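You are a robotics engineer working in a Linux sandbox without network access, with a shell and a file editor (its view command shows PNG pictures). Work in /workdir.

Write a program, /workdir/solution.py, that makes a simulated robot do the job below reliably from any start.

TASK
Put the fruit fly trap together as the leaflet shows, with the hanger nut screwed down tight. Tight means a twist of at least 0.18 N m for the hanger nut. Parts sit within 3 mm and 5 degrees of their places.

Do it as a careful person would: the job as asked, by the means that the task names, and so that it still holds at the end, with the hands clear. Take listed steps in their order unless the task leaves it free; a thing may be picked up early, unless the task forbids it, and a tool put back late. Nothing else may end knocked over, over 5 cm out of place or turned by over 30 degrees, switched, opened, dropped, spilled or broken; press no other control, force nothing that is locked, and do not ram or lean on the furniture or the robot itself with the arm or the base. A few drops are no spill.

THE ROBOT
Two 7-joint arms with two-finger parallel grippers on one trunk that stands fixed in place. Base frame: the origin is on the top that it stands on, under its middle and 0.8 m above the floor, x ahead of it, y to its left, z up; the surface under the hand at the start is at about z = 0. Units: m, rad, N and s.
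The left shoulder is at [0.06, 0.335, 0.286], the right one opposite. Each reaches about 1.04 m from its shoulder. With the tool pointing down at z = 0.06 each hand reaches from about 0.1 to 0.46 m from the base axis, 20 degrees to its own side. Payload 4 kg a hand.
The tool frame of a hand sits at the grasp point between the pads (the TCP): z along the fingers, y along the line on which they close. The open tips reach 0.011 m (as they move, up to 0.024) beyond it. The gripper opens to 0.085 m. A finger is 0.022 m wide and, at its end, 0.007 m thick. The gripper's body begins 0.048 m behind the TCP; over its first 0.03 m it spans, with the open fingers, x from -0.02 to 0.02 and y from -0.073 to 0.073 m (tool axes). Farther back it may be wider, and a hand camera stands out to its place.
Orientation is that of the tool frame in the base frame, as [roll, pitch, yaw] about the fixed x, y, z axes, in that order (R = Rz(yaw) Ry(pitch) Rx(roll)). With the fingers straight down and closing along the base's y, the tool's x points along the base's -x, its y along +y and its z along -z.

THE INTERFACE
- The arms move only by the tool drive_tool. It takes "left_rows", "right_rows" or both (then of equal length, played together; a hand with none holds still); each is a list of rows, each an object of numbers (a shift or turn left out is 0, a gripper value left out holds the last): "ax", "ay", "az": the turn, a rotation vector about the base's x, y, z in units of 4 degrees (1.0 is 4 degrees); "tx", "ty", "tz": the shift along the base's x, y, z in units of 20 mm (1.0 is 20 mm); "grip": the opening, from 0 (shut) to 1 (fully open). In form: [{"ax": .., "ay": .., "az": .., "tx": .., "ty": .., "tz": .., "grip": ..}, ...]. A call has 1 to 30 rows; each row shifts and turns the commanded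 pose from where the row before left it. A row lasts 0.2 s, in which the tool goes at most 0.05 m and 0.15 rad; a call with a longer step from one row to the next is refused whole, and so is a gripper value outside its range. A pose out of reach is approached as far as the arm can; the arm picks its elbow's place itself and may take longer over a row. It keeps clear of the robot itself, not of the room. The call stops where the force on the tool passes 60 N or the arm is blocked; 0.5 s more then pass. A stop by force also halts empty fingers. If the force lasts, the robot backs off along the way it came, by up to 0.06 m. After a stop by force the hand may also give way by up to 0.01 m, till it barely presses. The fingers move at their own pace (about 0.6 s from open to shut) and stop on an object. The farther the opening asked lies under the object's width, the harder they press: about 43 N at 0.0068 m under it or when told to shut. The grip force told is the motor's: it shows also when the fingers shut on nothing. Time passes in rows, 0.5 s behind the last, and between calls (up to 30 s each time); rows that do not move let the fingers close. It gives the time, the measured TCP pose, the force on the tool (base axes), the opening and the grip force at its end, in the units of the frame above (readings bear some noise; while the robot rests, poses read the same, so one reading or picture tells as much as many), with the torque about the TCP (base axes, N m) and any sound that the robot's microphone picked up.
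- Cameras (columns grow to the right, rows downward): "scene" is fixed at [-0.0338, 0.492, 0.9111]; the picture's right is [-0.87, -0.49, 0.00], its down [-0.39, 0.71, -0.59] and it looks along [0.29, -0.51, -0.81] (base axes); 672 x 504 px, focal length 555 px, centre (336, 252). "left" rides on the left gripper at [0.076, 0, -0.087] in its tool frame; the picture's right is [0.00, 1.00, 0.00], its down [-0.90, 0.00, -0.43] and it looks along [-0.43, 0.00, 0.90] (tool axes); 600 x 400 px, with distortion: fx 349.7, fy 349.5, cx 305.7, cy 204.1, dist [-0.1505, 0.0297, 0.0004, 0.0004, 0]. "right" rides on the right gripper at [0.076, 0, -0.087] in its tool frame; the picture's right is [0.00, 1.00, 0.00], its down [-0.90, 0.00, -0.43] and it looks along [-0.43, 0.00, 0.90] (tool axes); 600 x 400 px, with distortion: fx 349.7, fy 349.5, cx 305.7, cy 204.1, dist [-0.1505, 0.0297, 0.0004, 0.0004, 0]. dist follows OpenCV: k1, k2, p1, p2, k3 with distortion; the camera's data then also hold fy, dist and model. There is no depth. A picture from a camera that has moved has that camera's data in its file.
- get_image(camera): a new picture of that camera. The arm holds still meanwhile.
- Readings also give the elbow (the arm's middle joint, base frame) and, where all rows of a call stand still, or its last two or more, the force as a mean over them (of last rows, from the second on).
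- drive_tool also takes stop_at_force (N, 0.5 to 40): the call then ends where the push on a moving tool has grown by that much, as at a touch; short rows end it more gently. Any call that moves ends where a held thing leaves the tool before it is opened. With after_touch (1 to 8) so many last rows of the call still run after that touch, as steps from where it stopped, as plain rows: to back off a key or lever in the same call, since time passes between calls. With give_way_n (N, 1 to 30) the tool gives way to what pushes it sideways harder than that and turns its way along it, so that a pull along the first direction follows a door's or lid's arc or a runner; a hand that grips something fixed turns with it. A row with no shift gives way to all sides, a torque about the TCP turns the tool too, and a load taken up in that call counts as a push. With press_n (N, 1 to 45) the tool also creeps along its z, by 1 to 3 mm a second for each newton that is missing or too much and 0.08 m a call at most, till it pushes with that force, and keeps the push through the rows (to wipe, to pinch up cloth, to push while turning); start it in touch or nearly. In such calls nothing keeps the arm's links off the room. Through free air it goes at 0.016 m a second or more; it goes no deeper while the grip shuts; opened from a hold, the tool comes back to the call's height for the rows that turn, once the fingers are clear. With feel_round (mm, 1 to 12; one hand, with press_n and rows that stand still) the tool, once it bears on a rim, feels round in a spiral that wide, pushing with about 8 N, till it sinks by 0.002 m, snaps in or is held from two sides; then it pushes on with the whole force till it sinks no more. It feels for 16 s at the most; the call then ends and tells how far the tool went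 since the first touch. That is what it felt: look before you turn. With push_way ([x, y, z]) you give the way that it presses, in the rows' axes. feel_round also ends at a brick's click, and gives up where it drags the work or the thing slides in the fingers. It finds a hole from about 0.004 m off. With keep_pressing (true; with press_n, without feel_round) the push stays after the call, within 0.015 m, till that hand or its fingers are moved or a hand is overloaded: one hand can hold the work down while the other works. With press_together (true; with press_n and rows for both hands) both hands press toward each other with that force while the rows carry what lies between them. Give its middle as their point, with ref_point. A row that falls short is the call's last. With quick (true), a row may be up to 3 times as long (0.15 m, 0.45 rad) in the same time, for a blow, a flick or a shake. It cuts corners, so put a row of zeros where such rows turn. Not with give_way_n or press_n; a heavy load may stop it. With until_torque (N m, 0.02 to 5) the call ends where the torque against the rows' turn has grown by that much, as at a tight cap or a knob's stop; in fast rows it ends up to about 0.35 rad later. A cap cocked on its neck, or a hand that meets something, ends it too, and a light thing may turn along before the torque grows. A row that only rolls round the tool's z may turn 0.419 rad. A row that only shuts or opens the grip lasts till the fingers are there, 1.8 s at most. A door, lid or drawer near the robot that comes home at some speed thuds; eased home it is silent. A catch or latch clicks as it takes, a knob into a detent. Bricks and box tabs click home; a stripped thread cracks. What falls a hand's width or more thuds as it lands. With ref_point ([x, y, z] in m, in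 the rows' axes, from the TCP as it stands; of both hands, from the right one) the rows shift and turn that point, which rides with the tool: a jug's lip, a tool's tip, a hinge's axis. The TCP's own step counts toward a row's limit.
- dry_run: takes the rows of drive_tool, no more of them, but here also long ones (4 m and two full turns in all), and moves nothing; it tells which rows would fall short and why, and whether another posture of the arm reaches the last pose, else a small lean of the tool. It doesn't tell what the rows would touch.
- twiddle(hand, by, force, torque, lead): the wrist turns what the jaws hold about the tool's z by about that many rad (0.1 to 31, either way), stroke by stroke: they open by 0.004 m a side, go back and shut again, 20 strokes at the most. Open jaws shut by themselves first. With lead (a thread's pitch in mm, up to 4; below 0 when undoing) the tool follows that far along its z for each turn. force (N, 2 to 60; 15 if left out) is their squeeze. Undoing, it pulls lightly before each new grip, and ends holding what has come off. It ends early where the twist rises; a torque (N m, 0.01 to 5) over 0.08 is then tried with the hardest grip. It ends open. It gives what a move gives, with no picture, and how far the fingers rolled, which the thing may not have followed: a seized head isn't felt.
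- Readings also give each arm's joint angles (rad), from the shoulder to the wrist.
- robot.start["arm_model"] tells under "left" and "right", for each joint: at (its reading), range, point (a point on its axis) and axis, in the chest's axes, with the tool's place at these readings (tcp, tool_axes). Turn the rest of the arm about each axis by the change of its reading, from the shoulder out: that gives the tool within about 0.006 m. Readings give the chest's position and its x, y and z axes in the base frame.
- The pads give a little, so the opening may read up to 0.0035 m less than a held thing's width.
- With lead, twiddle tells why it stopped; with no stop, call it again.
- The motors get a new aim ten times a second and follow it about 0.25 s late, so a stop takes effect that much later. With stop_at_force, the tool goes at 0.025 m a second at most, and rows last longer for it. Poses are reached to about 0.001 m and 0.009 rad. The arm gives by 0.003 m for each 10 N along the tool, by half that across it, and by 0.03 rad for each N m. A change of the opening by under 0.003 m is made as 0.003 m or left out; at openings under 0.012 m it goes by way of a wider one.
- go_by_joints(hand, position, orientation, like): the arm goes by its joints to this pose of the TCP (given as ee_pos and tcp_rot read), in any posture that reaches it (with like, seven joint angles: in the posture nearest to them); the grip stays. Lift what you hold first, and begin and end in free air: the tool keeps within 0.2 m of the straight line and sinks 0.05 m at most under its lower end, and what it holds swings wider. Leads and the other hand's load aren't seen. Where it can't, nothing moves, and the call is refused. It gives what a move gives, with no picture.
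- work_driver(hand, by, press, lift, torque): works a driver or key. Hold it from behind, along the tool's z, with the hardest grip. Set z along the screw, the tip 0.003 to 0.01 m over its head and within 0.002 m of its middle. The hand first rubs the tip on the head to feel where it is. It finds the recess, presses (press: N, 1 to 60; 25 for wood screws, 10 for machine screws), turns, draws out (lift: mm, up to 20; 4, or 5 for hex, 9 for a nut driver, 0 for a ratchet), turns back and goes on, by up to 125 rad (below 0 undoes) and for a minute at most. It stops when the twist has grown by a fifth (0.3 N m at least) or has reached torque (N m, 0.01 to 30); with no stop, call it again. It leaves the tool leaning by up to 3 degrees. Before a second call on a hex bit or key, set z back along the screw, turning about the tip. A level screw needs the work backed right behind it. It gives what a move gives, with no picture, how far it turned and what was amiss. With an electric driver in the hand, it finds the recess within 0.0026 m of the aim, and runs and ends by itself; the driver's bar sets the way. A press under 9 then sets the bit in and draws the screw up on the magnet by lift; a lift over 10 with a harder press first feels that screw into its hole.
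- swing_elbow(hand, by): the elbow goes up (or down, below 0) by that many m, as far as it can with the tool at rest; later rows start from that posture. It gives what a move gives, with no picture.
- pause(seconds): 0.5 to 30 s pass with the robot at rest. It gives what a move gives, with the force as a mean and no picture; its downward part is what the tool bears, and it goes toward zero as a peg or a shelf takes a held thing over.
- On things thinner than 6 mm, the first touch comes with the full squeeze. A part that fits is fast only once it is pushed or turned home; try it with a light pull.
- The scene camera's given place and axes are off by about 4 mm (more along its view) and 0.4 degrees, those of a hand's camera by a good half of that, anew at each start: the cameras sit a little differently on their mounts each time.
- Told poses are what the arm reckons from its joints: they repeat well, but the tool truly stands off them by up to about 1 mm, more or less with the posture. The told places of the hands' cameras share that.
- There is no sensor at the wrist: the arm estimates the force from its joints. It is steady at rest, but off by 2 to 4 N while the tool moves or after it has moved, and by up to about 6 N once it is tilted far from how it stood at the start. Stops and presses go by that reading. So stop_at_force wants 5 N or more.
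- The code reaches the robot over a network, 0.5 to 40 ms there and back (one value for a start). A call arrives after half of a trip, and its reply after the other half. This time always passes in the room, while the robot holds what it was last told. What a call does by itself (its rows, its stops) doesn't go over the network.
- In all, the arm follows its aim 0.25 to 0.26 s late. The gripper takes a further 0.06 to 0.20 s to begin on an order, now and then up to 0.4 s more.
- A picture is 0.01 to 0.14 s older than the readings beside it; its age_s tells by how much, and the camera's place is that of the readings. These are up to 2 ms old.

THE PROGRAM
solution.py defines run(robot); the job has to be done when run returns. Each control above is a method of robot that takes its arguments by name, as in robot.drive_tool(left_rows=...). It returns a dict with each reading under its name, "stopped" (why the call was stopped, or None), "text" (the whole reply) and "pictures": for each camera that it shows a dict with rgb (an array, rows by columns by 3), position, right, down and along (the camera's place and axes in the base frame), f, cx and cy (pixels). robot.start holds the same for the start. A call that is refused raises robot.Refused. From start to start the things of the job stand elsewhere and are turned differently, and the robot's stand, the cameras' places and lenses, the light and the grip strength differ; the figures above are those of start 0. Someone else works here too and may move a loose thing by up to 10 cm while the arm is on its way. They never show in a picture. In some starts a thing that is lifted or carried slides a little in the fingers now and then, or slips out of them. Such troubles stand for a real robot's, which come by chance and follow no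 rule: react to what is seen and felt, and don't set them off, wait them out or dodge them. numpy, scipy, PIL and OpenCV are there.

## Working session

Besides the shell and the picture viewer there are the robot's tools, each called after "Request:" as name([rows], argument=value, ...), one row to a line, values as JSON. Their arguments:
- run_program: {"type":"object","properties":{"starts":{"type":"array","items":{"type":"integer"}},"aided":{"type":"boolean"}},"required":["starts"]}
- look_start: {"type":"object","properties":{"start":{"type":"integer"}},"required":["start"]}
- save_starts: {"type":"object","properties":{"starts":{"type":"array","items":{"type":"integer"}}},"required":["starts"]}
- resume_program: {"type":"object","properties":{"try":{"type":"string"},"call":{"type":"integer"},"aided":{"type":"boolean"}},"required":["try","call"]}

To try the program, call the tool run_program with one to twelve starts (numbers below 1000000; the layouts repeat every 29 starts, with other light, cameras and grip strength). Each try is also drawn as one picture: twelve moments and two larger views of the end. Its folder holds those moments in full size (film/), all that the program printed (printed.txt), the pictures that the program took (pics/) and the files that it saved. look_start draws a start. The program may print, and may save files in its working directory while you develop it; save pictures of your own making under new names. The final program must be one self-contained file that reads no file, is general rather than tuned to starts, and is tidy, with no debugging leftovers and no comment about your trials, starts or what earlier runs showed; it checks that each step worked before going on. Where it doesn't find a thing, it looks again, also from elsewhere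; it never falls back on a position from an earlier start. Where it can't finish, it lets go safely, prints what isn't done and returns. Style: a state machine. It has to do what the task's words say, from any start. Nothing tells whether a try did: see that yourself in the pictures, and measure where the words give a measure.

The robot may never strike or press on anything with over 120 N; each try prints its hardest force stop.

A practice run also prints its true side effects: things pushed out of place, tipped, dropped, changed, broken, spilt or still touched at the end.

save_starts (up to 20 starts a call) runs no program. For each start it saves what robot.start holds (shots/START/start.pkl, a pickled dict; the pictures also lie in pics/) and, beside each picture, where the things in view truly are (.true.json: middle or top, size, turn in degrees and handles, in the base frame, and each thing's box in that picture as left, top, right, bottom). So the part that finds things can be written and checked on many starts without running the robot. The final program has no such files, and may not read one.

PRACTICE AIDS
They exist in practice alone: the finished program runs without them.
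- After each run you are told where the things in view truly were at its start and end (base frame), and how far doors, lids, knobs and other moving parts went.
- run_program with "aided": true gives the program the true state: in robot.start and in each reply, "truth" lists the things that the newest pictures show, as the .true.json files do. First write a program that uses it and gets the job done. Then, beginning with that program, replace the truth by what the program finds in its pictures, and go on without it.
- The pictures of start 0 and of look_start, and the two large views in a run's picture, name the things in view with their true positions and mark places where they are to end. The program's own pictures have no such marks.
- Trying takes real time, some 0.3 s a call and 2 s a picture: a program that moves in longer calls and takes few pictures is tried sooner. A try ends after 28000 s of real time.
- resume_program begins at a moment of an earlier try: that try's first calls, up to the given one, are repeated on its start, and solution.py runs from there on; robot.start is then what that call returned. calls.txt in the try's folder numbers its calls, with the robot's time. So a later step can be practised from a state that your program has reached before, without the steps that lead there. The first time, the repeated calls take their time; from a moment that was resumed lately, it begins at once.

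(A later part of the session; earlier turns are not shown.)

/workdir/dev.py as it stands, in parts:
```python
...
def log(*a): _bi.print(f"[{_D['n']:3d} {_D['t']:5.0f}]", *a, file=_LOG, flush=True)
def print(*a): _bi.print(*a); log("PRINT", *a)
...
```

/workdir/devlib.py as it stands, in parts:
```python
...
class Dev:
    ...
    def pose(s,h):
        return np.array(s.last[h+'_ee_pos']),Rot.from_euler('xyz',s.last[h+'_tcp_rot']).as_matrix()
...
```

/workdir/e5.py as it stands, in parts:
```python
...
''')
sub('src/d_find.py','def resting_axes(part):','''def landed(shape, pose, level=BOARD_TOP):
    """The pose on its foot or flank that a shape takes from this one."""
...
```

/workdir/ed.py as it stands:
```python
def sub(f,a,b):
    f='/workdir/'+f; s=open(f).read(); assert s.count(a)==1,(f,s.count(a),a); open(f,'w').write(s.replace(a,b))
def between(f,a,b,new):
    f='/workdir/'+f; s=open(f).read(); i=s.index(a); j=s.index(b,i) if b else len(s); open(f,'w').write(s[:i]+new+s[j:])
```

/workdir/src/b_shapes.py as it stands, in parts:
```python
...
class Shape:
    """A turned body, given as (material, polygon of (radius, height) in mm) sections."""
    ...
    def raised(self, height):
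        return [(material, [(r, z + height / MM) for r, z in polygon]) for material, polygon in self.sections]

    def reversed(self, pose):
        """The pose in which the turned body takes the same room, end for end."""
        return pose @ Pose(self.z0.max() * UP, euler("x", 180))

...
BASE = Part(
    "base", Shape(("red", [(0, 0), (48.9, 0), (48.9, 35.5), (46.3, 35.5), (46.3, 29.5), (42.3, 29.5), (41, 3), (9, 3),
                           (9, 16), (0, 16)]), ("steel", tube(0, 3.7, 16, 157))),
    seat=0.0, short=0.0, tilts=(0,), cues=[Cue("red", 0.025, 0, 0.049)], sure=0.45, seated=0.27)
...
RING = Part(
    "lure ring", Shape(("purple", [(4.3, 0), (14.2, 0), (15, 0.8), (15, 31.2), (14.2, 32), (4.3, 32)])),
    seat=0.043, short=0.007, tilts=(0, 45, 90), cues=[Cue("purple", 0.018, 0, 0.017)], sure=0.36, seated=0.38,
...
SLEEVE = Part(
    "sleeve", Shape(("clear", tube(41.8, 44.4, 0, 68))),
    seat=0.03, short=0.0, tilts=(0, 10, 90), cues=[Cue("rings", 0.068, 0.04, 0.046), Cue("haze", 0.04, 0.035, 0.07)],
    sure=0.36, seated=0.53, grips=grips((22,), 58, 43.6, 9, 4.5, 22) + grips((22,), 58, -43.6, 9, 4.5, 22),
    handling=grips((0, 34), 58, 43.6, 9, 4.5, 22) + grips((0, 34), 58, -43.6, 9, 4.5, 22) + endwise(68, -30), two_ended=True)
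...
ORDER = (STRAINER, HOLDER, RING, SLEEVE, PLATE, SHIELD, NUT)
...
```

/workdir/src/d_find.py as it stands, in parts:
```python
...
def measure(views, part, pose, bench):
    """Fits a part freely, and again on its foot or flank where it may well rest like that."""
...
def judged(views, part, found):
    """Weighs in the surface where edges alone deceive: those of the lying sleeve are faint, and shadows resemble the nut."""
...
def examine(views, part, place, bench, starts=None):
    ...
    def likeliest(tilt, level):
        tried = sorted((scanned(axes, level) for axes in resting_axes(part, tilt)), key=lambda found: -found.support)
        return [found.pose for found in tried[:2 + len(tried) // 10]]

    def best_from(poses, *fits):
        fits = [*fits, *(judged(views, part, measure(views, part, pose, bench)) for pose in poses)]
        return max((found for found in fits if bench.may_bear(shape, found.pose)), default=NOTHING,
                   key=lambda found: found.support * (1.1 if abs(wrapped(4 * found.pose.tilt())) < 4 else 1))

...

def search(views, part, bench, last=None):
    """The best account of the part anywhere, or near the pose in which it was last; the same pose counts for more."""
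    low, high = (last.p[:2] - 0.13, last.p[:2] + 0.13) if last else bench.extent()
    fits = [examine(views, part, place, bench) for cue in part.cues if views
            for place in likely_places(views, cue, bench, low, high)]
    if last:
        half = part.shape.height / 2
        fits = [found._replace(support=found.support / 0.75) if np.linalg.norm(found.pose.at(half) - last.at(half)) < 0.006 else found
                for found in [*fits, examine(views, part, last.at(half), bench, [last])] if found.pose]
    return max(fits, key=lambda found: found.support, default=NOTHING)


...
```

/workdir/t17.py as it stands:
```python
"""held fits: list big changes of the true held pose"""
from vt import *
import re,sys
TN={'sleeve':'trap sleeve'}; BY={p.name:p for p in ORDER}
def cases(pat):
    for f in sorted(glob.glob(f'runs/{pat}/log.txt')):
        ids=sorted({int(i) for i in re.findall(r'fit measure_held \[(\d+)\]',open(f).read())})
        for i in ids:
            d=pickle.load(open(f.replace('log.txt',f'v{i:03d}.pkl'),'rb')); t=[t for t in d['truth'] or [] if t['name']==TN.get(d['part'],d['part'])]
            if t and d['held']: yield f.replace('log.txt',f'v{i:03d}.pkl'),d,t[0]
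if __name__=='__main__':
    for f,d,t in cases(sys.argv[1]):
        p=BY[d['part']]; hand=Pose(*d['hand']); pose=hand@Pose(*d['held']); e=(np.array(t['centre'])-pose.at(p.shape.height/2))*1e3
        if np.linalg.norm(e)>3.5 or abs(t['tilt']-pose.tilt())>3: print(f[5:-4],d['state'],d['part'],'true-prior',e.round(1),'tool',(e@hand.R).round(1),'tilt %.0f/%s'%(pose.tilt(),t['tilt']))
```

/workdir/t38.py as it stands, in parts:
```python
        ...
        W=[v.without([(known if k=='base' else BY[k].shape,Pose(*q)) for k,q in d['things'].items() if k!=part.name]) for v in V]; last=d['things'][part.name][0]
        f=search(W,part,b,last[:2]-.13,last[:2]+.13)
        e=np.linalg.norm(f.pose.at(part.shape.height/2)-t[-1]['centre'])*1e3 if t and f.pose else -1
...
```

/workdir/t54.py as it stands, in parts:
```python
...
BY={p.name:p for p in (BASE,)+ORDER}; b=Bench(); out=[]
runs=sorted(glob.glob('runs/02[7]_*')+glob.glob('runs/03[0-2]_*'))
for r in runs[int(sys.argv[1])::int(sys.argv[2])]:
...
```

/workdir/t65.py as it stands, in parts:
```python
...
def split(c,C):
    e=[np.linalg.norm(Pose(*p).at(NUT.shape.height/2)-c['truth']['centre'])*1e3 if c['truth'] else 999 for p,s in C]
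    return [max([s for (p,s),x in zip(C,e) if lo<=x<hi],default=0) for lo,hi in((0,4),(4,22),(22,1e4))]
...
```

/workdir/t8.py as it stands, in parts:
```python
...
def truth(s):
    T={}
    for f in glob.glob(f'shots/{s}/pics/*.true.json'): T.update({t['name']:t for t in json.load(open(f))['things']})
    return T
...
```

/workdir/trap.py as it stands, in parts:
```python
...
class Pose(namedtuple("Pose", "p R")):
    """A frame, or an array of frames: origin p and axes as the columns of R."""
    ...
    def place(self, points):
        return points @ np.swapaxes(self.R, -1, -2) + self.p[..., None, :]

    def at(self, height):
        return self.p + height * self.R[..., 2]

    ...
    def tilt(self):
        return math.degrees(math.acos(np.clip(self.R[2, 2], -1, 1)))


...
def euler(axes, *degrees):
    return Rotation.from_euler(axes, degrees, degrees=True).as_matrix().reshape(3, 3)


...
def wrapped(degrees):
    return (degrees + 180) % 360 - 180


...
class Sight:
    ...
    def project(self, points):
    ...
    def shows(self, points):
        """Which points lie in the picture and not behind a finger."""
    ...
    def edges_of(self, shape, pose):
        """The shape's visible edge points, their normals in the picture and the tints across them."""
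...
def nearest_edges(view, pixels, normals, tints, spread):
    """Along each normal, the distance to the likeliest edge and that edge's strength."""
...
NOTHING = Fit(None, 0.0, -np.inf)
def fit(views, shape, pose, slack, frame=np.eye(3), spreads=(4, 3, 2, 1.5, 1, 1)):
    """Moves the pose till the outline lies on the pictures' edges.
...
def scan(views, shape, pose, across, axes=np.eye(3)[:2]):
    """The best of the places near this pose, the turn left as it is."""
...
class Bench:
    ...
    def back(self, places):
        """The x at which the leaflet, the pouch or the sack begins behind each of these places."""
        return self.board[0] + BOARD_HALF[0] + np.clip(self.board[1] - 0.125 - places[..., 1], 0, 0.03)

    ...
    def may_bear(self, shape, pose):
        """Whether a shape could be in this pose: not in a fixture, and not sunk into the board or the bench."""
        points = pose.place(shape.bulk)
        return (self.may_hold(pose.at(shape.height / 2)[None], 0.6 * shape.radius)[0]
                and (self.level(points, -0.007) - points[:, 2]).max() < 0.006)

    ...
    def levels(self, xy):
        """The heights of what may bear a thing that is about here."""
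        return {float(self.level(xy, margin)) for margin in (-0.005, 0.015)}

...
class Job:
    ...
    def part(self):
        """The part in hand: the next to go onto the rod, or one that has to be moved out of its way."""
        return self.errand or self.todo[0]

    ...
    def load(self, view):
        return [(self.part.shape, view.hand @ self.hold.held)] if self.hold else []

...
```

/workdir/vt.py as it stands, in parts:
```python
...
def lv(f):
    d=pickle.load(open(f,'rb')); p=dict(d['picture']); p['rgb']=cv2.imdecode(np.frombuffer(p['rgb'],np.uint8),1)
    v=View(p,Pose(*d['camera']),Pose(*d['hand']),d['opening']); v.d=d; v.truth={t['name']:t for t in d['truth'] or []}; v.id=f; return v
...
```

```bash
cd /workdir && export OMP_NUM_THREADS=1 && python - <<'E'
from ed import *
between('src/d_find.py','    def best_from(poses','def search(views','''    def best_from(poses, worth, *fits):
        fits = [*fits, *(judged(views, part, measure(views, part, pose, bench)) for pose in poses)]
        return max((found for found in fits if bench.may_bear(shape, found.pose)), default=NOTHING,
                   key=lambda found: getattr(found, worth) * (1.1 if abs(wrapped(4 * found.pose.tilt())) < 4 else 1))

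    starts = starts or [pose for tilt in part.tilts for level in bench.levels(place) for pose in likeliest(tilt, level)]
    best = best_from(starts, "support")
    if best is NOTHING:
        return best
    alike = [best.pose @ Pose(np.zeros(3), euler("z", spin)) for spin in (range(0, 180, 30) if shape.eye else (0,))]
    best = best_from(alike + [shape.reversed(pose) for pose in alike if 20 < pose.tilt() < 160], "evidence" if shape.eye else "support", best)
    points = best.pose.place(shape.ring_points)
    share = max(view.shows(points).mean() for view in views)
    doubts = (len(views) == 1) + (points.mean(0)[0] > bench.back(points.mean(0)) - 0.008)
    return best._replace(support=best.support * min(share / 0.7, 1) * 0.85 ** doubts)


''')
sub('t38.py','f=search(W,part,b,last[:2]-.13,last[:2]+.13)','f=search(W,part,b,Pose(*d["things"][part.name]))')
E
sh build.sh; (python t38.py '032_*' 0 2 > o1.txt 2>&1 &) ; timeout 575 python t38.py '032_*' 1 2; cat o1.txt
```

```text
032_start17: dis 0.66/.49 hol 0.64/.64 hol 0.76/.76 hol 0.84/.63 rin 0.85/.64 sle 0.68/.51 pla 1.09/.82 shi 0.77/.57 nut 0.74/.69 nut 0.83/.58 nut 0.94/.66 nut 1.01/.73
032_start22: dis 0.84/.63 dis 0.63/.63 dis 0.87/.65 hol 0.85/.85 hol 0.73/.55 rin 0.94/.71 sle 0.77/.58 pla 0.82/.62 shi 0.71/.53 nut 0.80/.41 nut 0.58/.41 nut 0.76/.48 nut 0.71/.43 nut 0.57/.43 nut 0.74/.36 nut 0.66/.44 E3[101, 102] nut 0.76/.45 nut 0.59/.42 nut 0.42/.48 E331[113, 114] nut 0.43/.41 E236[116, 117] nut 0.33/.35 E182[127, 128] nut 0.34/.42 E304[129, 130] nut 0.33/.32 E311[138, 139]
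032_start33: dis 0.77/.58 dis 0.85/.63 dis 0.78/.58 dis 0.87/.36 dis 0.47/.47 hol 0.92/.69 rin 0.91/.69 sle 0.76/.57 pla 0.98/.74 pla 0.90/.67 pla 1.10/.82 pla 0.72/.54 pla 0.74/.74 shi 0.75/.56 nut 0.31/.52 E326[95, 96] nut 0.76/.41 nut 1.06/.75 nut 1.00/.71 nut 0.95/.73
032_start38: dis 0.79/.60 dis 0.95/.47 dis 0.62/.62 dis 0.53/.53 dis 0.78/.58 hol 0.93/.69 rin 0.94/.73 sle 0.74/.55 pla 1.09/.82 shi 0.74/.56 nut 0.98/.69 nut 1.02/.69 nut 0.88/.63
032_start41: dis 0.79/.59 dis 0.93/.69 dis 0.54/.54 hol 0.94/.70 rin 0.87/.65 sle 0.75/.56 pla 1.07/.80 pla 0.68/.68 E3[60, 61] pla 1.02/.76 E3[62, 63] pla 0.77/.58 E3[67, 68] pla 0.65/.65 shi 0.79/.59 nut 1.09/.76 nut 0.90/.61 nut 0.86/.66
032_start52: dis 0.81/.60 dis 0.61/.61 dis 0.76/.57 dis 0.78/.59 dis 0.92/.44 dis 0.54/.54 hol 0.94/.70 rin 0.84/.63 sle 0.58/.60 E3[56, 57] sle 0.73/.55 E3[58, 59] pla 1.13/.85 E3[69, 70] shi 0.71/.53 E3[78, 79] nut 0.40/.41 E295[87, 88] nut 0.98/.73 nut 0.59/.45 nut 0.71/.62 nut 0.73/.71 nut 0.77/.59
032_start13: dis 0.63/.47 hol 1.04/.78 rin 0.86/.64 rin 0.70/.70 rin 0.84/.63 sle 0.85/.64 pla 1.15/.86 shi 0.73/.55 nut 0.86/.53 nut 0.99/.61 nut 1.00/.76
032_start18: dis 0.67/.51 hol 0.99/.74 hol 0.69/.52 rin 0.92/.69 sle 0.71/.53 sle 0.88/.66 pla 0.99/.75 shi 0.85/.64 nut 0.41/.47 E173[78, 79] nut 0.21/.30 E262[83, 84] nut 0.82/.45 nut 0.76/.57 nut 0.87/.56 nut 0.55/.57 nut 0.55/.56
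032_start30: dis 0.52/.37 dis 0.41/.41 dis 0.50/.38 dis 0.72/.54 dis 0.84/.40 dis 0.39/.39 hol 0.97/.72 rin 0.62/.62 rin 0.83/.62 sle 0.76/.57 rin 0.84/.63 sle 0.74/.55 pla 1.12/.84 pla 0.96/.72 pla 0.78/.58 pla 0.83/.83 shi 0.64/.48 shi 0.62/.46 shi 0.56/.56 shi 0.77/.58 nut 0.92/.61
032_start35: dis 0.58/.43 dis 0.73/.55 dis 0.79/.41 dis 0.47/.47 hol 0.94/.71 rin 0.83/.62 sle 0.65/.49 sle 0.27/.34 E254[74, 75] sle 0.23/.23 E328[76, 77] sle 0.23/.23 E430[82, 83]
032_start39: dis 0.62/.46 dis 0.71/.53 E-1[19, 20] dis 0.76/.33 dis 0.76/.57 hol 0.67/.50 rin 0.90/.67 rin 0.63/.63 rin 0.94/.70 sle 0.72/.54 pla 0.88/.65 shi 0.83/.62 shi 0.62/.47 shi 0.63/.63 shi 0.75/.56 nut 0.31/.29 E67[101, 102] nut 0.75/.60 nut 0.48/.58 E386[118, 119] nut 0.34/.28 E896[123, 124] nut 0.41/.35 E775[125, 126] nut 1.14/.80 nut 0.79/.53 nut 0.76/.59
032_start5: dis 0.58/.44 dis 0.56/.56 dis 0.73/.54 hol 0.67/.50 rin 0.60/.45 sle 0.73/.55 pla 0.93/.70 shi 0.76/.57 nut 1.03/.68 nut 0.90/.63 nut 0.62/.61
```

```bash
cd /workdir && export OMP_NUM_THREADS=1 && python - <<'E'
import glob,re,collections,numpy as np
S=collections.defaultdict(list); M=collections.defaultdict(list)
for f in sorted(glob.glob('runs/03[0-2]_*/log.txt')):
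    for l in open(f):
        m=re.search(r'fit grasp \[(\d+)\] (.+?) sup ([\d.]+) .* ERR (\[.*\]) tilt',l)
        if m: (S if np.linalg.norm(eval(m[4]))<8 else M)[m[2]].append(float(m[3]))
for p in S: print(p,len(S[p]),np.sort(S[p])[:7],'moved',np.sort(M[p]))
E
cat > t68.py <<'E'
"""sleeve on the rod: support with and without it"""
from t17 import *
L=[]
for r in sorted(glob.glob('runs/03[0-2]_*')):
    D=[(f,pickle.load(open(f,'rb'))) for f in sorted(glob.glob(r+'/v*.pkl'))]
    for (f,d),(g,e) in zip(D,D[1:]):
        if d['state']==e['state']=='inspect' and d['part']==e['part'] and d['part'] in('sleeve','lure ring') and e['call']-d['call']<5: L.append((f,g,d['part']))
BYY=dict(BY)
for f,g,name in L[int(sys.argv[1])::2]:
    V=[lv(f),lv(g)]; trap=Pose(*V[1].d['things']['base']); known=Shape(*BASE.shape.sections,*[x for p in ORDER[:3] for x in p.shape.raised(p.seat)])
    trap=fit(V,known,scan(V,known,trap,.01).pose,(0.003, 0.003, 0.002, 0.01, 0.01, 0.01)).pose; trap=Pose(np.r_[trap.p[:2],.015],np.eye(3))
    slack=(0.0007, 0.0007, 0.0015, 0.6, 0.6,.01); seat=Pose(trap.at(SLEEVE.seat),np.eye(3)); a=fit(V,SLEEVE.shape,seat,slack)
    top=[]
    for v in V:
        p,n,t=v.edges_of(SLEEVE.shape,a.pose); m=p[:,2]>.06; off,st=nearest_edges(v,v.project(a.pose.place(p[m])),n[m],t[m],1); top+=list(st*np.exp(-.5*off**2))
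    t=V[1].truth.get('trap sleeve'); there=bool(t) and np.linalg.norm(np.array(t['centre'])-trap.at(.064))<.004 and t['tilt']<3
    print('there' if there else 'none' if name!='sleeve' or not t or np.linalg.norm(np.array(t['centre'])-trap.at(.064))>.03 else 'cocked','%.2f %.2f'%(a.support,np.mean(top)),f[5:-4],flush=True)
E
(python t68.py 0 > o1.txt &); python t68.py 1 > o2.txt; sleep 8; cat o1.txt o2.txt | python -c "
import sys,numpy as np
L=[l.split() for l in sys.stdin]
for k in ('there','none','cocked'):
    A=np.array([l[1:3] for l in L if l[0]==k],float); print(k,len(A),np.sort(A[:,0])[[0,1,2,len(A)//2,-3,-2,-1]],np.sort(A[:,1])[[0,1,2,len(A)//2,-3,-2,-1]])"
```

```text
strainer disc 61 [0.22 0.24 0.28 0.3  0.35 0.35 0.37] moved [0.05 0.06 0.06 0.09 0.39]
lure holder 51 [0.42 0.48 0.53 0.56 0.57 0.57 0.58] moved [0.01 0.03]
lure ring 47 [0.31 0.33 0.33 0.36 0.36 0.38 0.44] moved [0.02 0.03 0.05 0.08 0.72]
sleeve 42 [0.47 0.47 0.48 0.48 0.49 0.51 0.51] moved [0.19]
entry plate 39 [0.39 0.42 0.46 0.51 0.65 0.69 0.69] moved [0.02 0.05]
rain shield 32 [0.37 0.39 0.42 0.47 0.49 0.49 0.5 ] moved []
hanger nut 62 [0.19 0.26 0.28 0.31 0.36 0.41 0.42] moved [0.07]
there 29 [0.52 0.59 0.59 0.67 0.73 0.74 0.74] [0.6  0.71 0.74 0.81 0.87 0.89 0.89]
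none 41 [0.38 0.39 0.39 0.46 0.5  0.5  0.52] [0.17 0.2  0.2  0.25 0.29 0.29 0.3 ]
cocked 5 [0.39 0.4  0.42 0.42 0.42 0.43 0.48] [0.29 0.34 0.35 0.35 0.35 0.37 0.42]
```

```bash
cd /workdir && ls && wc -l src/*.py && cat src/a_geometry.py src/b_shapes.py
```

```text
__pycache__
a.txt
b.txt
bc.py
bi.py
bm.py
bounds.pkl
bs.py
bs2.py
bs3.py
bt.py
build.sh
bundle.pkl
bv.py
cf.pkl
cn.pkl
co.pkl
dev.py
devlib.py
e1.py
e2.py
e3.py
e4.py
e5.py
ed.py
held_cases.pkl
held_res0.pkl
held_res1.pkl
insp0.pkl
insp1.pkl
kin.py
mem.txt
mk
mk18.txt
mk2.txt
mock.py
mont.py
nutfeat.pkl
nutfeat2.pkl
nutnew0.pkl
nutnew1.pkl
nutposes.pkl
nutset0.pkl
nutset1.pkl
o1.txt
o2.txt
ov.py
pics
pk.py
pose_027_start14.pkl
pose_027_start18.pkl
pose_027_start2.pkl
pose_030_start18.pkl
pose_030_start5.pkl
pose_sleeve17.pkl
rev0.pkl
rev1.pkl
runs
shots
solution.py
src
src_027
src_030b
src_031b
src_032
start0
t1.py
t10.py
t11.py
t12.py
t13.py
t14.py
t15.py
t16.py
t17.py
t18.py
t19.py
t2.py
t20.py
t21.py
t22.py
t23.py
t24.py
t25.py
t26.py
t27.py
t28.py
t29.py
t3.py
t30.py
t31.py
t32.py
t33.py
t34.py
t35.py
t36.py
t37.py
t38.py
t39.py
t4.py
t40.py
t41.py
t42.py
t43.py
t44.py
t45.py
t46.py
t47.py
t48.py
t49.py
t5.py
t50.py
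t51.py
t52.py
t53.py
t54.py
t55.py
t56.py
t57.py
t58.py
t59.py
t6.py
t60.py
t61.py
t62.py
t63.py
t64.py
t65.py
t66.py
t67.py
t68.py
t7.py
t8.py
t9.py
tab.py
tab2.py
trap.py
v
vt.py
x_block.py
x_drop.py
x_dry.py
x_flip.py
   93 src/a_geometry.py
  189 src/b_shapes.py
  159 src/c_vision.py
  244 src/d_find.py
  197 src/e_arm.py
  122 src/f_bench.py
  197 src/g_plan.py
  471 src/h_job.py
 1672 total
"""Assembles the fruit fly trap: threads its parts onto the base's rod and screws the nut tight.

The parts are turned bodies, so each is found and measured by fitting the outline of its profile
to the edges in the hand cameras' pictures. Grips and arm postures are chosen by reach and
clearance. A state machine takes one part after the other and checks every step.
"""
import copy
import math
from collections import namedtuple
from enum import Enum

import cv2
import numpy as np
from scipy.spatial.transform import Rotation

MM = 0.001
OPEN = 0.085
UP = np.array([0.0, 0.0, 1.0])
BOARD_HALF, BOARD_TOP = np.array([0.095, 0.38]), 0.015
HEADINGS = np.arange(0, 360, 15)
SPINS = Rotation.from_euler("z", HEADINGS[:, None], degrees=True).as_matrix()


# ---------------------------------------------------------------- geometry

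class Pose(namedtuple("Pose", "p R")):
    """A frame, or an array of frames: origin p and axes as the columns of R."""

    def __matmul__(self, other):
        return Pose(self.p + (self.R @ other.p[..., None])[..., 0], self.R @ other.R)

    def inverse(self):
        back = np.swapaxes(self.R, -1, -2)
        return Pose(-(back @ self.p[..., None])[..., 0], back)

    def place(self, points):
        return points @ np.swapaxes(self.R, -1, -2) + self.p[..., None, :]

    def at(self, height):
        return self.p + height * self.R[..., 2]

    def shifted(self, by):
        return Pose(self.p + by, self.R)

    def pick(self, index):
        return Pose(self.p[index], self.R[index])

    def near(self, other, distance, angle):
        return ((np.linalg.norm(self.p - other.p, axis=-1) < distance)
                & (np.linalg.norm(turn_between(self.R, other.R), axis=-1) < angle))

    def tilt(self):
        return math.degrees(math.acos(np.clip(self.R[2, 2], -1, 1)))


def stacked(poses):
    return Pose(np.array([pose.p for pose in poses]), np.array([pose.R for pose in poses]))


def unit(v):
    return v / np.maximum(np.linalg.norm(v, axis=-1, keepdims=True), 1e-12)


def turn(vector):
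    return Rotation.from_rotvec(vector).as_matrix()


def turn_between(start, end):
    return Rotation.from_matrix(end @ np.swapaxes(start, -1, -2)).as_rotvec()


def euler(axes, *degrees):
    return Rotation.from_euler(axes, degrees, degrees=True).as_matrix().reshape(3, 3)


def hand_axes(heading, lean):
    """Tool axes with the fingers down, leaning by `lean` degrees toward the camera's side."""
    return euler("ZYX", heading, -lean, 180)


def heading_of(axes):
    return math.degrees(math.atan2(axes[0, 1], -axes[1, 1]))


def wrapped(degrees):
    return (degrees + 180) % 360 - 180


def fingertip(opening):
    """How far the fingertips reach beyond the TCP at this opening."""
    return math.sqrt(0.0572 ** 2 - (0.0371 - (OPEN - max(opening, 0.011)) / 2) ** 2) - 0.0326


# ---------------------------------------------------------------- the parts

# How each material differs from the grey surroundings in RGB: not at all where that depends on the light.
TINTS = {
    "ground": (0, 0, 0), "red": (1, -0.5, -0.5), "green": (-0.2, 0.4, -0.2), "yellow": (0.5, 0.5, -1),
    "purple": (0.15, -0.35, 0.2), "black": (-0.3, -0.3, -0.3), "steel": (0, 0, 0), "grid": (0, 0, 0), "clear": (0, 0, 0),
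}
MATERIALS = list(TINTS)
TINT_TABLE = np.array(list(TINTS.values()))

Outline = namedtuple("Outline", "points tangents tints")


class Shape:
    """A turned body, given as (material, polygon of (radius, height) in mm) sections."""

    def __init__(self, *sections, eye=None):
        self.sections, self.eye = sections, eye
        sides = [(*a, *b, MATERIALS.index(material), section) for section, (material, polygon) in enumerate(sections)
                 for a, b in zip(polygon, polygon[1:] + polygon[:1]) if a[0] or b[0]]
        table = np.array(sides, float)
        self.r0, self.z0, self.r1, self.z1 = table[:, :4].T * MM
        self.material = table[:, 4].astype(int)
        self.material[(self.material == MATERIALS.index("grid")) & (self.r0 == self.r1)] = MATERIALS.index("black")
        self.solid = self.material != MATERIALS.index("clear")
        self.slope = np.arctan2(self.z1 - self.z0, self.r1 - self.r0)
        self.radius = self.r0.max()
        self.height = (eye[0] + eye[1] + eye[2]) * MM if eye else self.z0.max()
        rings = [(r, z, m, s, a) for r, z, m, s in zip(self.r0, self.z0, self.material, table[:, 5]) if r > 0
                 for a in np.linspace(0, 2 * np.pi, int(np.clip(1500 * r, 14, 56)), endpoint=False)]
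        r, z, self.ring_material, self.ring_section, angle = np.array(rings).T
        self.ring_points = np.column_stack([r * np.cos(angle), r * np.sin(angle), z])
        self.bulk = np.vstack([self.ring_points, self.height * UP])
        self.ring_tangents = np.column_stack([-np.sin(angle), np.cos(angle), 0 * z])

    def raised(self, height):
        return [(material, [(r, z + height / MM) for r, z in polygon]) for material, polygon in self.sections]

    def reversed(self, pose):
        """The pose in which the turned body takes the same room, end for end."""
        return pose @ Pose(self.z0.max() * UP, euler("x", 180))

    def _hits(self, eye, rays, piercing=False):
        """For each ray, the distance to the first side and that side's index (-1: none); piercing rays pass clear sides."""
        rise = self.z1 - self.z0
        flat = np.abs(rise) < 1e-9
        k = (self.r1 - self.r0) / np.where(flat, 1, rise)
        dx, dy, dz = rays.T[:, :, None]
        r_eye = self.r0 + k * (eye[2] - self.z0)
        a = dx * dx + dy * dy - (k * dz) ** 2
        b = eye[0] * dx + eye[1] * dy - r_eye * k * dz
        c = eye[0] ** 2 + eye[1] ** 2 - r_eye ** 2
        with np.errstate(invalid="ignore", divide="ignore"):
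            root = np.sqrt(b * b - a * c)
            t = np.where(flat, (self.z0 - eye[2]) / dz, [(-b - root) / a, (-b + root) / a])
            share = np.where(flat, (np.hypot(eye[0] + t * dx, eye[1] + t * dy) - self.r0) / (self.r1 - self.r0),
                             (eye[2] + t * dz - self.z0) / rise)
            t = np.where((t > 0) & (share >= 0) & (share <= 1) & (self.solid | ~np.c_[piercing]), t, np.inf).min(0)
        distance = t.min(1)
        return distance, np.where(np.isfinite(distance), t.argmin(1), -1)

    def _flanks(self, eye):
        """Points on the lines along which the cylinders and cones turn away from the eye."""
        found = [np.empty((0, 7))]
        for r0, z0, r1, z1, material in zip(self.r0, self.z0, self.r1, self.z1, self.material):
            if abs(z1 - z0) < 6 * MM:
                continue
            cosine = (r0 + (r1 - r0) * (eye[2] - z0) / (z1 - z0)) / max(math.hypot(*eye[:2]), 1e-9)
            if abs(cosine) < 0.97:
                count = int(min(abs(z1 - z0) / (3 * MM), 16) * math.hypot(*unit(eye)[:2])) + 2
                share = (np.arange(count)[:, None] + 0.5) / count
                for angle in math.atan2(eye[1], eye[0]) + np.array([-1, 1]) * math.acos(cosine):
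                    a, b = (np.array([r * math.cos(angle), r * math.sin(angle), z]) for r, z in ((r0, z0), (r1, z1)))
                    found.append(np.c_[a + share * (b - a), np.tile([*unit(b - a), material], (count, 1))])
        return np.vstack(found)

    def _eye_outline(self, eye):
        """Both edges of the ring that stands on the nut in its x-z plane."""
        height, radius, wire = np.array(self.eye) * MM
        angle = np.radians(np.arange(-30, 211, 6))
        middle = np.column_stack([radius * np.cos(angle), 0 * angle, height + radius * np.sin(angle)])
        along = np.column_stack([-np.sin(angle), 0 * angle, np.cos(angle)])
        side = np.cross(unit(middle - eye), along)
        evenly = np.unique(np.linalg.norm(side, axis=1).cumsum() // 3, return_index=True)[1]
        middle, along, side = middle[evenly], along[evenly], unit(side[evenly])
        points, along = np.vstack([middle - wire * side, middle + wire * side]), np.vstack([along, -along])
        distance, behind = self._hits(eye, unit(points - eye))
        gaps = np.linalg.norm(np.cross(middle[None] - eye, unit(points - eye)[:, None]), axis=2).min(1)
        seen = (distance > np.linalg.norm(points - eye, axis=1)) & (gaps > 0.8 * wire)
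        tints = np.where(behind[:, None] < 0, TINTS["black"], 0.0)
        return points[seen], along[seen], tints[seen]

    def outline(self, eye):
        """The edges seen from the eye (in the body's frame), with the change of tint across each."""
        flanks = self._flanks(eye)
        points, tangents = np.vstack([self.ring_points, flanks[:, :3]]), np.vstack([self.ring_tangents, flanks[:, 3:6]])
        clear = np.r_[self.ring_material, flanks[:, 6]] == MATERIALS.index("clear")
        side = 0.2 * MM * unit(np.cross(points - eye, tangents))
        (far_a, a), (far_b, b) = (self._hits(eye, unit(points + s * side - eye), clear) for s in (-1, 1))
        seen = np.maximum(far_a, far_b) > np.linalg.norm(points - eye, axis=1) - MM
        material_a, material_b = (np.where(i < 0, 0, self.material[i]) for i in (a, b))
        alike = (material_a == material_b) & ((a < 0) | (np.abs(np.sin(self.slope[a] - self.slope[b])) < 0.2))
        tints = np.where(clear[:, None], 0.0, TINT_TABLE[material_b] - TINT_TABLE[material_a])
        keep = seen & (clear | ~alike)
        parts = [(points[keep], tangents[keep], tints[keep])] + ([self._eye_outline(eye)] if self.eye else [])
        points, tangents, tints = (np.vstack(column) for column in zip(*parts))
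        return Outline(points, tangents, unit(tints))


def tube(inner, outer, bottom, top):
    return [(inner, bottom), (outer, bottom), (outer, top), (inner, top)]


# A way to hold a part: the hand's lean from the part's axis (degrees), the height on the part and
# the distance from its axis of the point held, how far behind the fingertips that point lies,
# the part's width there, the opening with which the fingers go round it, the hand's roll (degrees)
# away from closing across the axis, and which of the tool's axes has to lie about level.
Grip = namedtuple("Grip", "lean height aside depth width opening roll level", defaults=(0, 1))
FINGERTIPS = Grip(0, 0.0, 0.0, 0.0, 0.0, 0.0)

# How a part shows from above: its colour or pattern, at which height and between which radii.
Cue = namedtuple("Cue", "kind level inner outer")

# seat: the height of its foot above the base's when it is in place.  short: how far above its seat
# the hand stops lowering it.  tilts: how it may come to rest.  sure, seated: the support that its
# outline needs to be believed where it lies about, and on its seat.  grips: those with which it
# can go onto the rod.  handling: those with which it can only be moved or stood up.
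Part = namedtuple("Part", "name shape seat short tilts cues sure seated grips handling two_ended", defaults=((), (), False))


def grips(leans, *millimetres):
    return tuple(Grip(lean, *np.array(millimetres) * MM) for lean in leans)


def endwise(length, depth=4):
    """The grips on both ends of a part that lies on its flank."""
    return tuple(Grip(90, *np.array([length / 2, 0, depth, length, length + 15]) * MM, roll) for roll in (90, -90))


def by_the_rim(lean, height, reach, thickness):
    """The grips on both faces of a disc's rim, the fingertips `reach` short of its axis."""
    return tuple(Grip(lean, *np.array([height, 0, -reach, thickness, thickness + 24]) * MM, roll, 0) for roll in (90, -90))


BASE = Part(
    "base", Shape(("red", [(0, 0), (48.9, 0), (48.9, 35.5), (46.3, 35.5), (46.3, 29.5), (42.3, 29.5), (41, 3), (9, 3),
                           (9, 16), (0, 16)]), ("steel", tube(0, 3.7, 16, 157))),
    seat=0.0, short=0.0, tilts=(0,), cues=[Cue("red", 0.025, 0, 0.049)], sure=0.45, seated=0.27)
STRAINER = Part(
    "strainer disc", Shape(("grid", tube(4.3, 10.3, 0, 24)),
                           *(("grid", tube(r - 1.3, r + 1.3, 0, 2.6)) for r in (16.2, 23.6, 31.1, 38.7))),
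    seat=0.016, short=0.004, tilts=(0, 14, 144, 180), cues=[Cue("rings", 0.002, 0.013, 0.041)], sure=0.3, seated=0.33,
    grips=grips((37, 46), 21, 0, 10, 20.5, 40),
    handling=grips((18, 0, -18), 18, 0, 8, 20.5, 40) + by_the_rim(90, 1.3, 24, 2.6))
HOLDER = Part(
    "lure holder", Shape(("yellow", [(4.4, 0), (20.7, 0), (20.7, 20), (17.8, 20), (17.8, 2.8), (4.4, 2.8)])),
    seat=0.04, short=0.0, tilts=(0, 35, 90, 145, 180), cues=[Cue("yellow", 0.012, 0, 0.021)], sure=0.45, seated=0.35,
    grips=grips((37, 46, 55), 16, 0, 9, 42, 60),
    handling=grips((18, 0, -18, -35, 70, 90, 110), 14, 0, 7, 42, 60) + grips((128, 137, 146), 6, 0, 7, 42, 60) + endwise(20))
RING = Part(
    "lure ring", Shape(("purple", [(4.3, 0), (14.2, 0), (15, 0.8), (15, 31.2), (14.2, 32), (4.3, 32)])),
    seat=0.043, short=0.007, tilts=(0, 45, 90), cues=[Cue("purple", 0.018, 0, 0.017)], sure=0.36, seated=0.38,
    grips=grips((37, 46, 55), 27, 0, 8, 29.5, 48),
    handling=grips((18, 0, -18, -35, 68, 90, -60, -75), 22, 0, 6, 29.5, 46) + endwise(32), two_ended=True)
SLEEVE = Part(
    "sleeve", Shape(("clear", tube(41.8, 44.4, 0, 68))),
    seat=0.03, short=0.0, tilts=(0, 10, 90), cues=[Cue("rings", 0.068, 0.04, 0.046), Cue("haze", 0.04, 0.035, 0.07)],
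    sure=0.36, seated=0.53, grips=grips((22,), 58, 43.6, 9, 4.5, 22) + grips((22,), 58, -43.6, 9, 4.5, 22),
    handling=grips((0, 34), 58, 43.6, 9, 4.5, 22) + grips((0, 34), 58, -43.6, 9, 4.5, 22) + endwise(68, -30), two_ended=True)
PLATE = Part(
    "entry plate", Shape(("red", [(4.3, 0), (41, 0), (41, 7.5), (48, 7.5), (48, 9), (12.6, 9), (12.6, 32), (4.3, 32)])),
    seat=0.092, short=0.0, tilts=(0, 12, 147, 180), cues=[Cue("red", 0.01, 0, 0.048)], sure=0.5, seated=0.45,
    grips=grips((37, 46), 28, 0, 10, 25, 44),
    handling=grips((18, 0, -18), 25, 0, 8, 25, 44) + by_the_rim(90, 4.5, 27, 9))
SHIELD = Part(
    "rain shield", Shape(("green", [(4.3, 14), (55, 0), (57.8, 0), (57.8, 2.2), (11.6, 16.2), (11.6, 36), (4.3, 36)])),
    seat=0.11, short=0.0, tilts=(0, 10, 144, 180), cues=[Cue("green", 0.008, 0, 0.058)], sure=0.35, seated=0.35,
    grips=grips((37, 46), 33, 0, 10, 24.5, 44),
    handling=grips((18, 0, -18), 31, 0, 8, 24.5, 44) + by_the_rim(107, 18, 42, 2.8))
NUT = Part(
    "hanger nut", Shape(("black", [(4, 0), (13.9, 0), (13.9, 16), (12, 17.8), (0, 17.8), (0, 12), (4, 12)]), eye=(26, 8.5, 2.3)),
    seat=0.146, short=0.007, tilts=(0, 90, 118), cues=[Cue("dark", 0.014, 0, 0.016)], sure=0.55, seated=0.4,
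    grips=grips((0,), 27, 0, 8, 4.8, 38),
    handling=(grips((55, 64, -26, -35), 14.5, 0, 6, 27.4, 43)
              + grips((77, 90, 105, 120, 133, 145, -60, -75, -90, -108, -125), 9, 0, 5, 27.4, 41) + endwise(36.8)))
ORDER = (STRAINER, HOLDER, RING, SLEEVE, PLATE, SHIELD, NUT)
DISCS = (STRAINER, PLATE, SHIELD)
```

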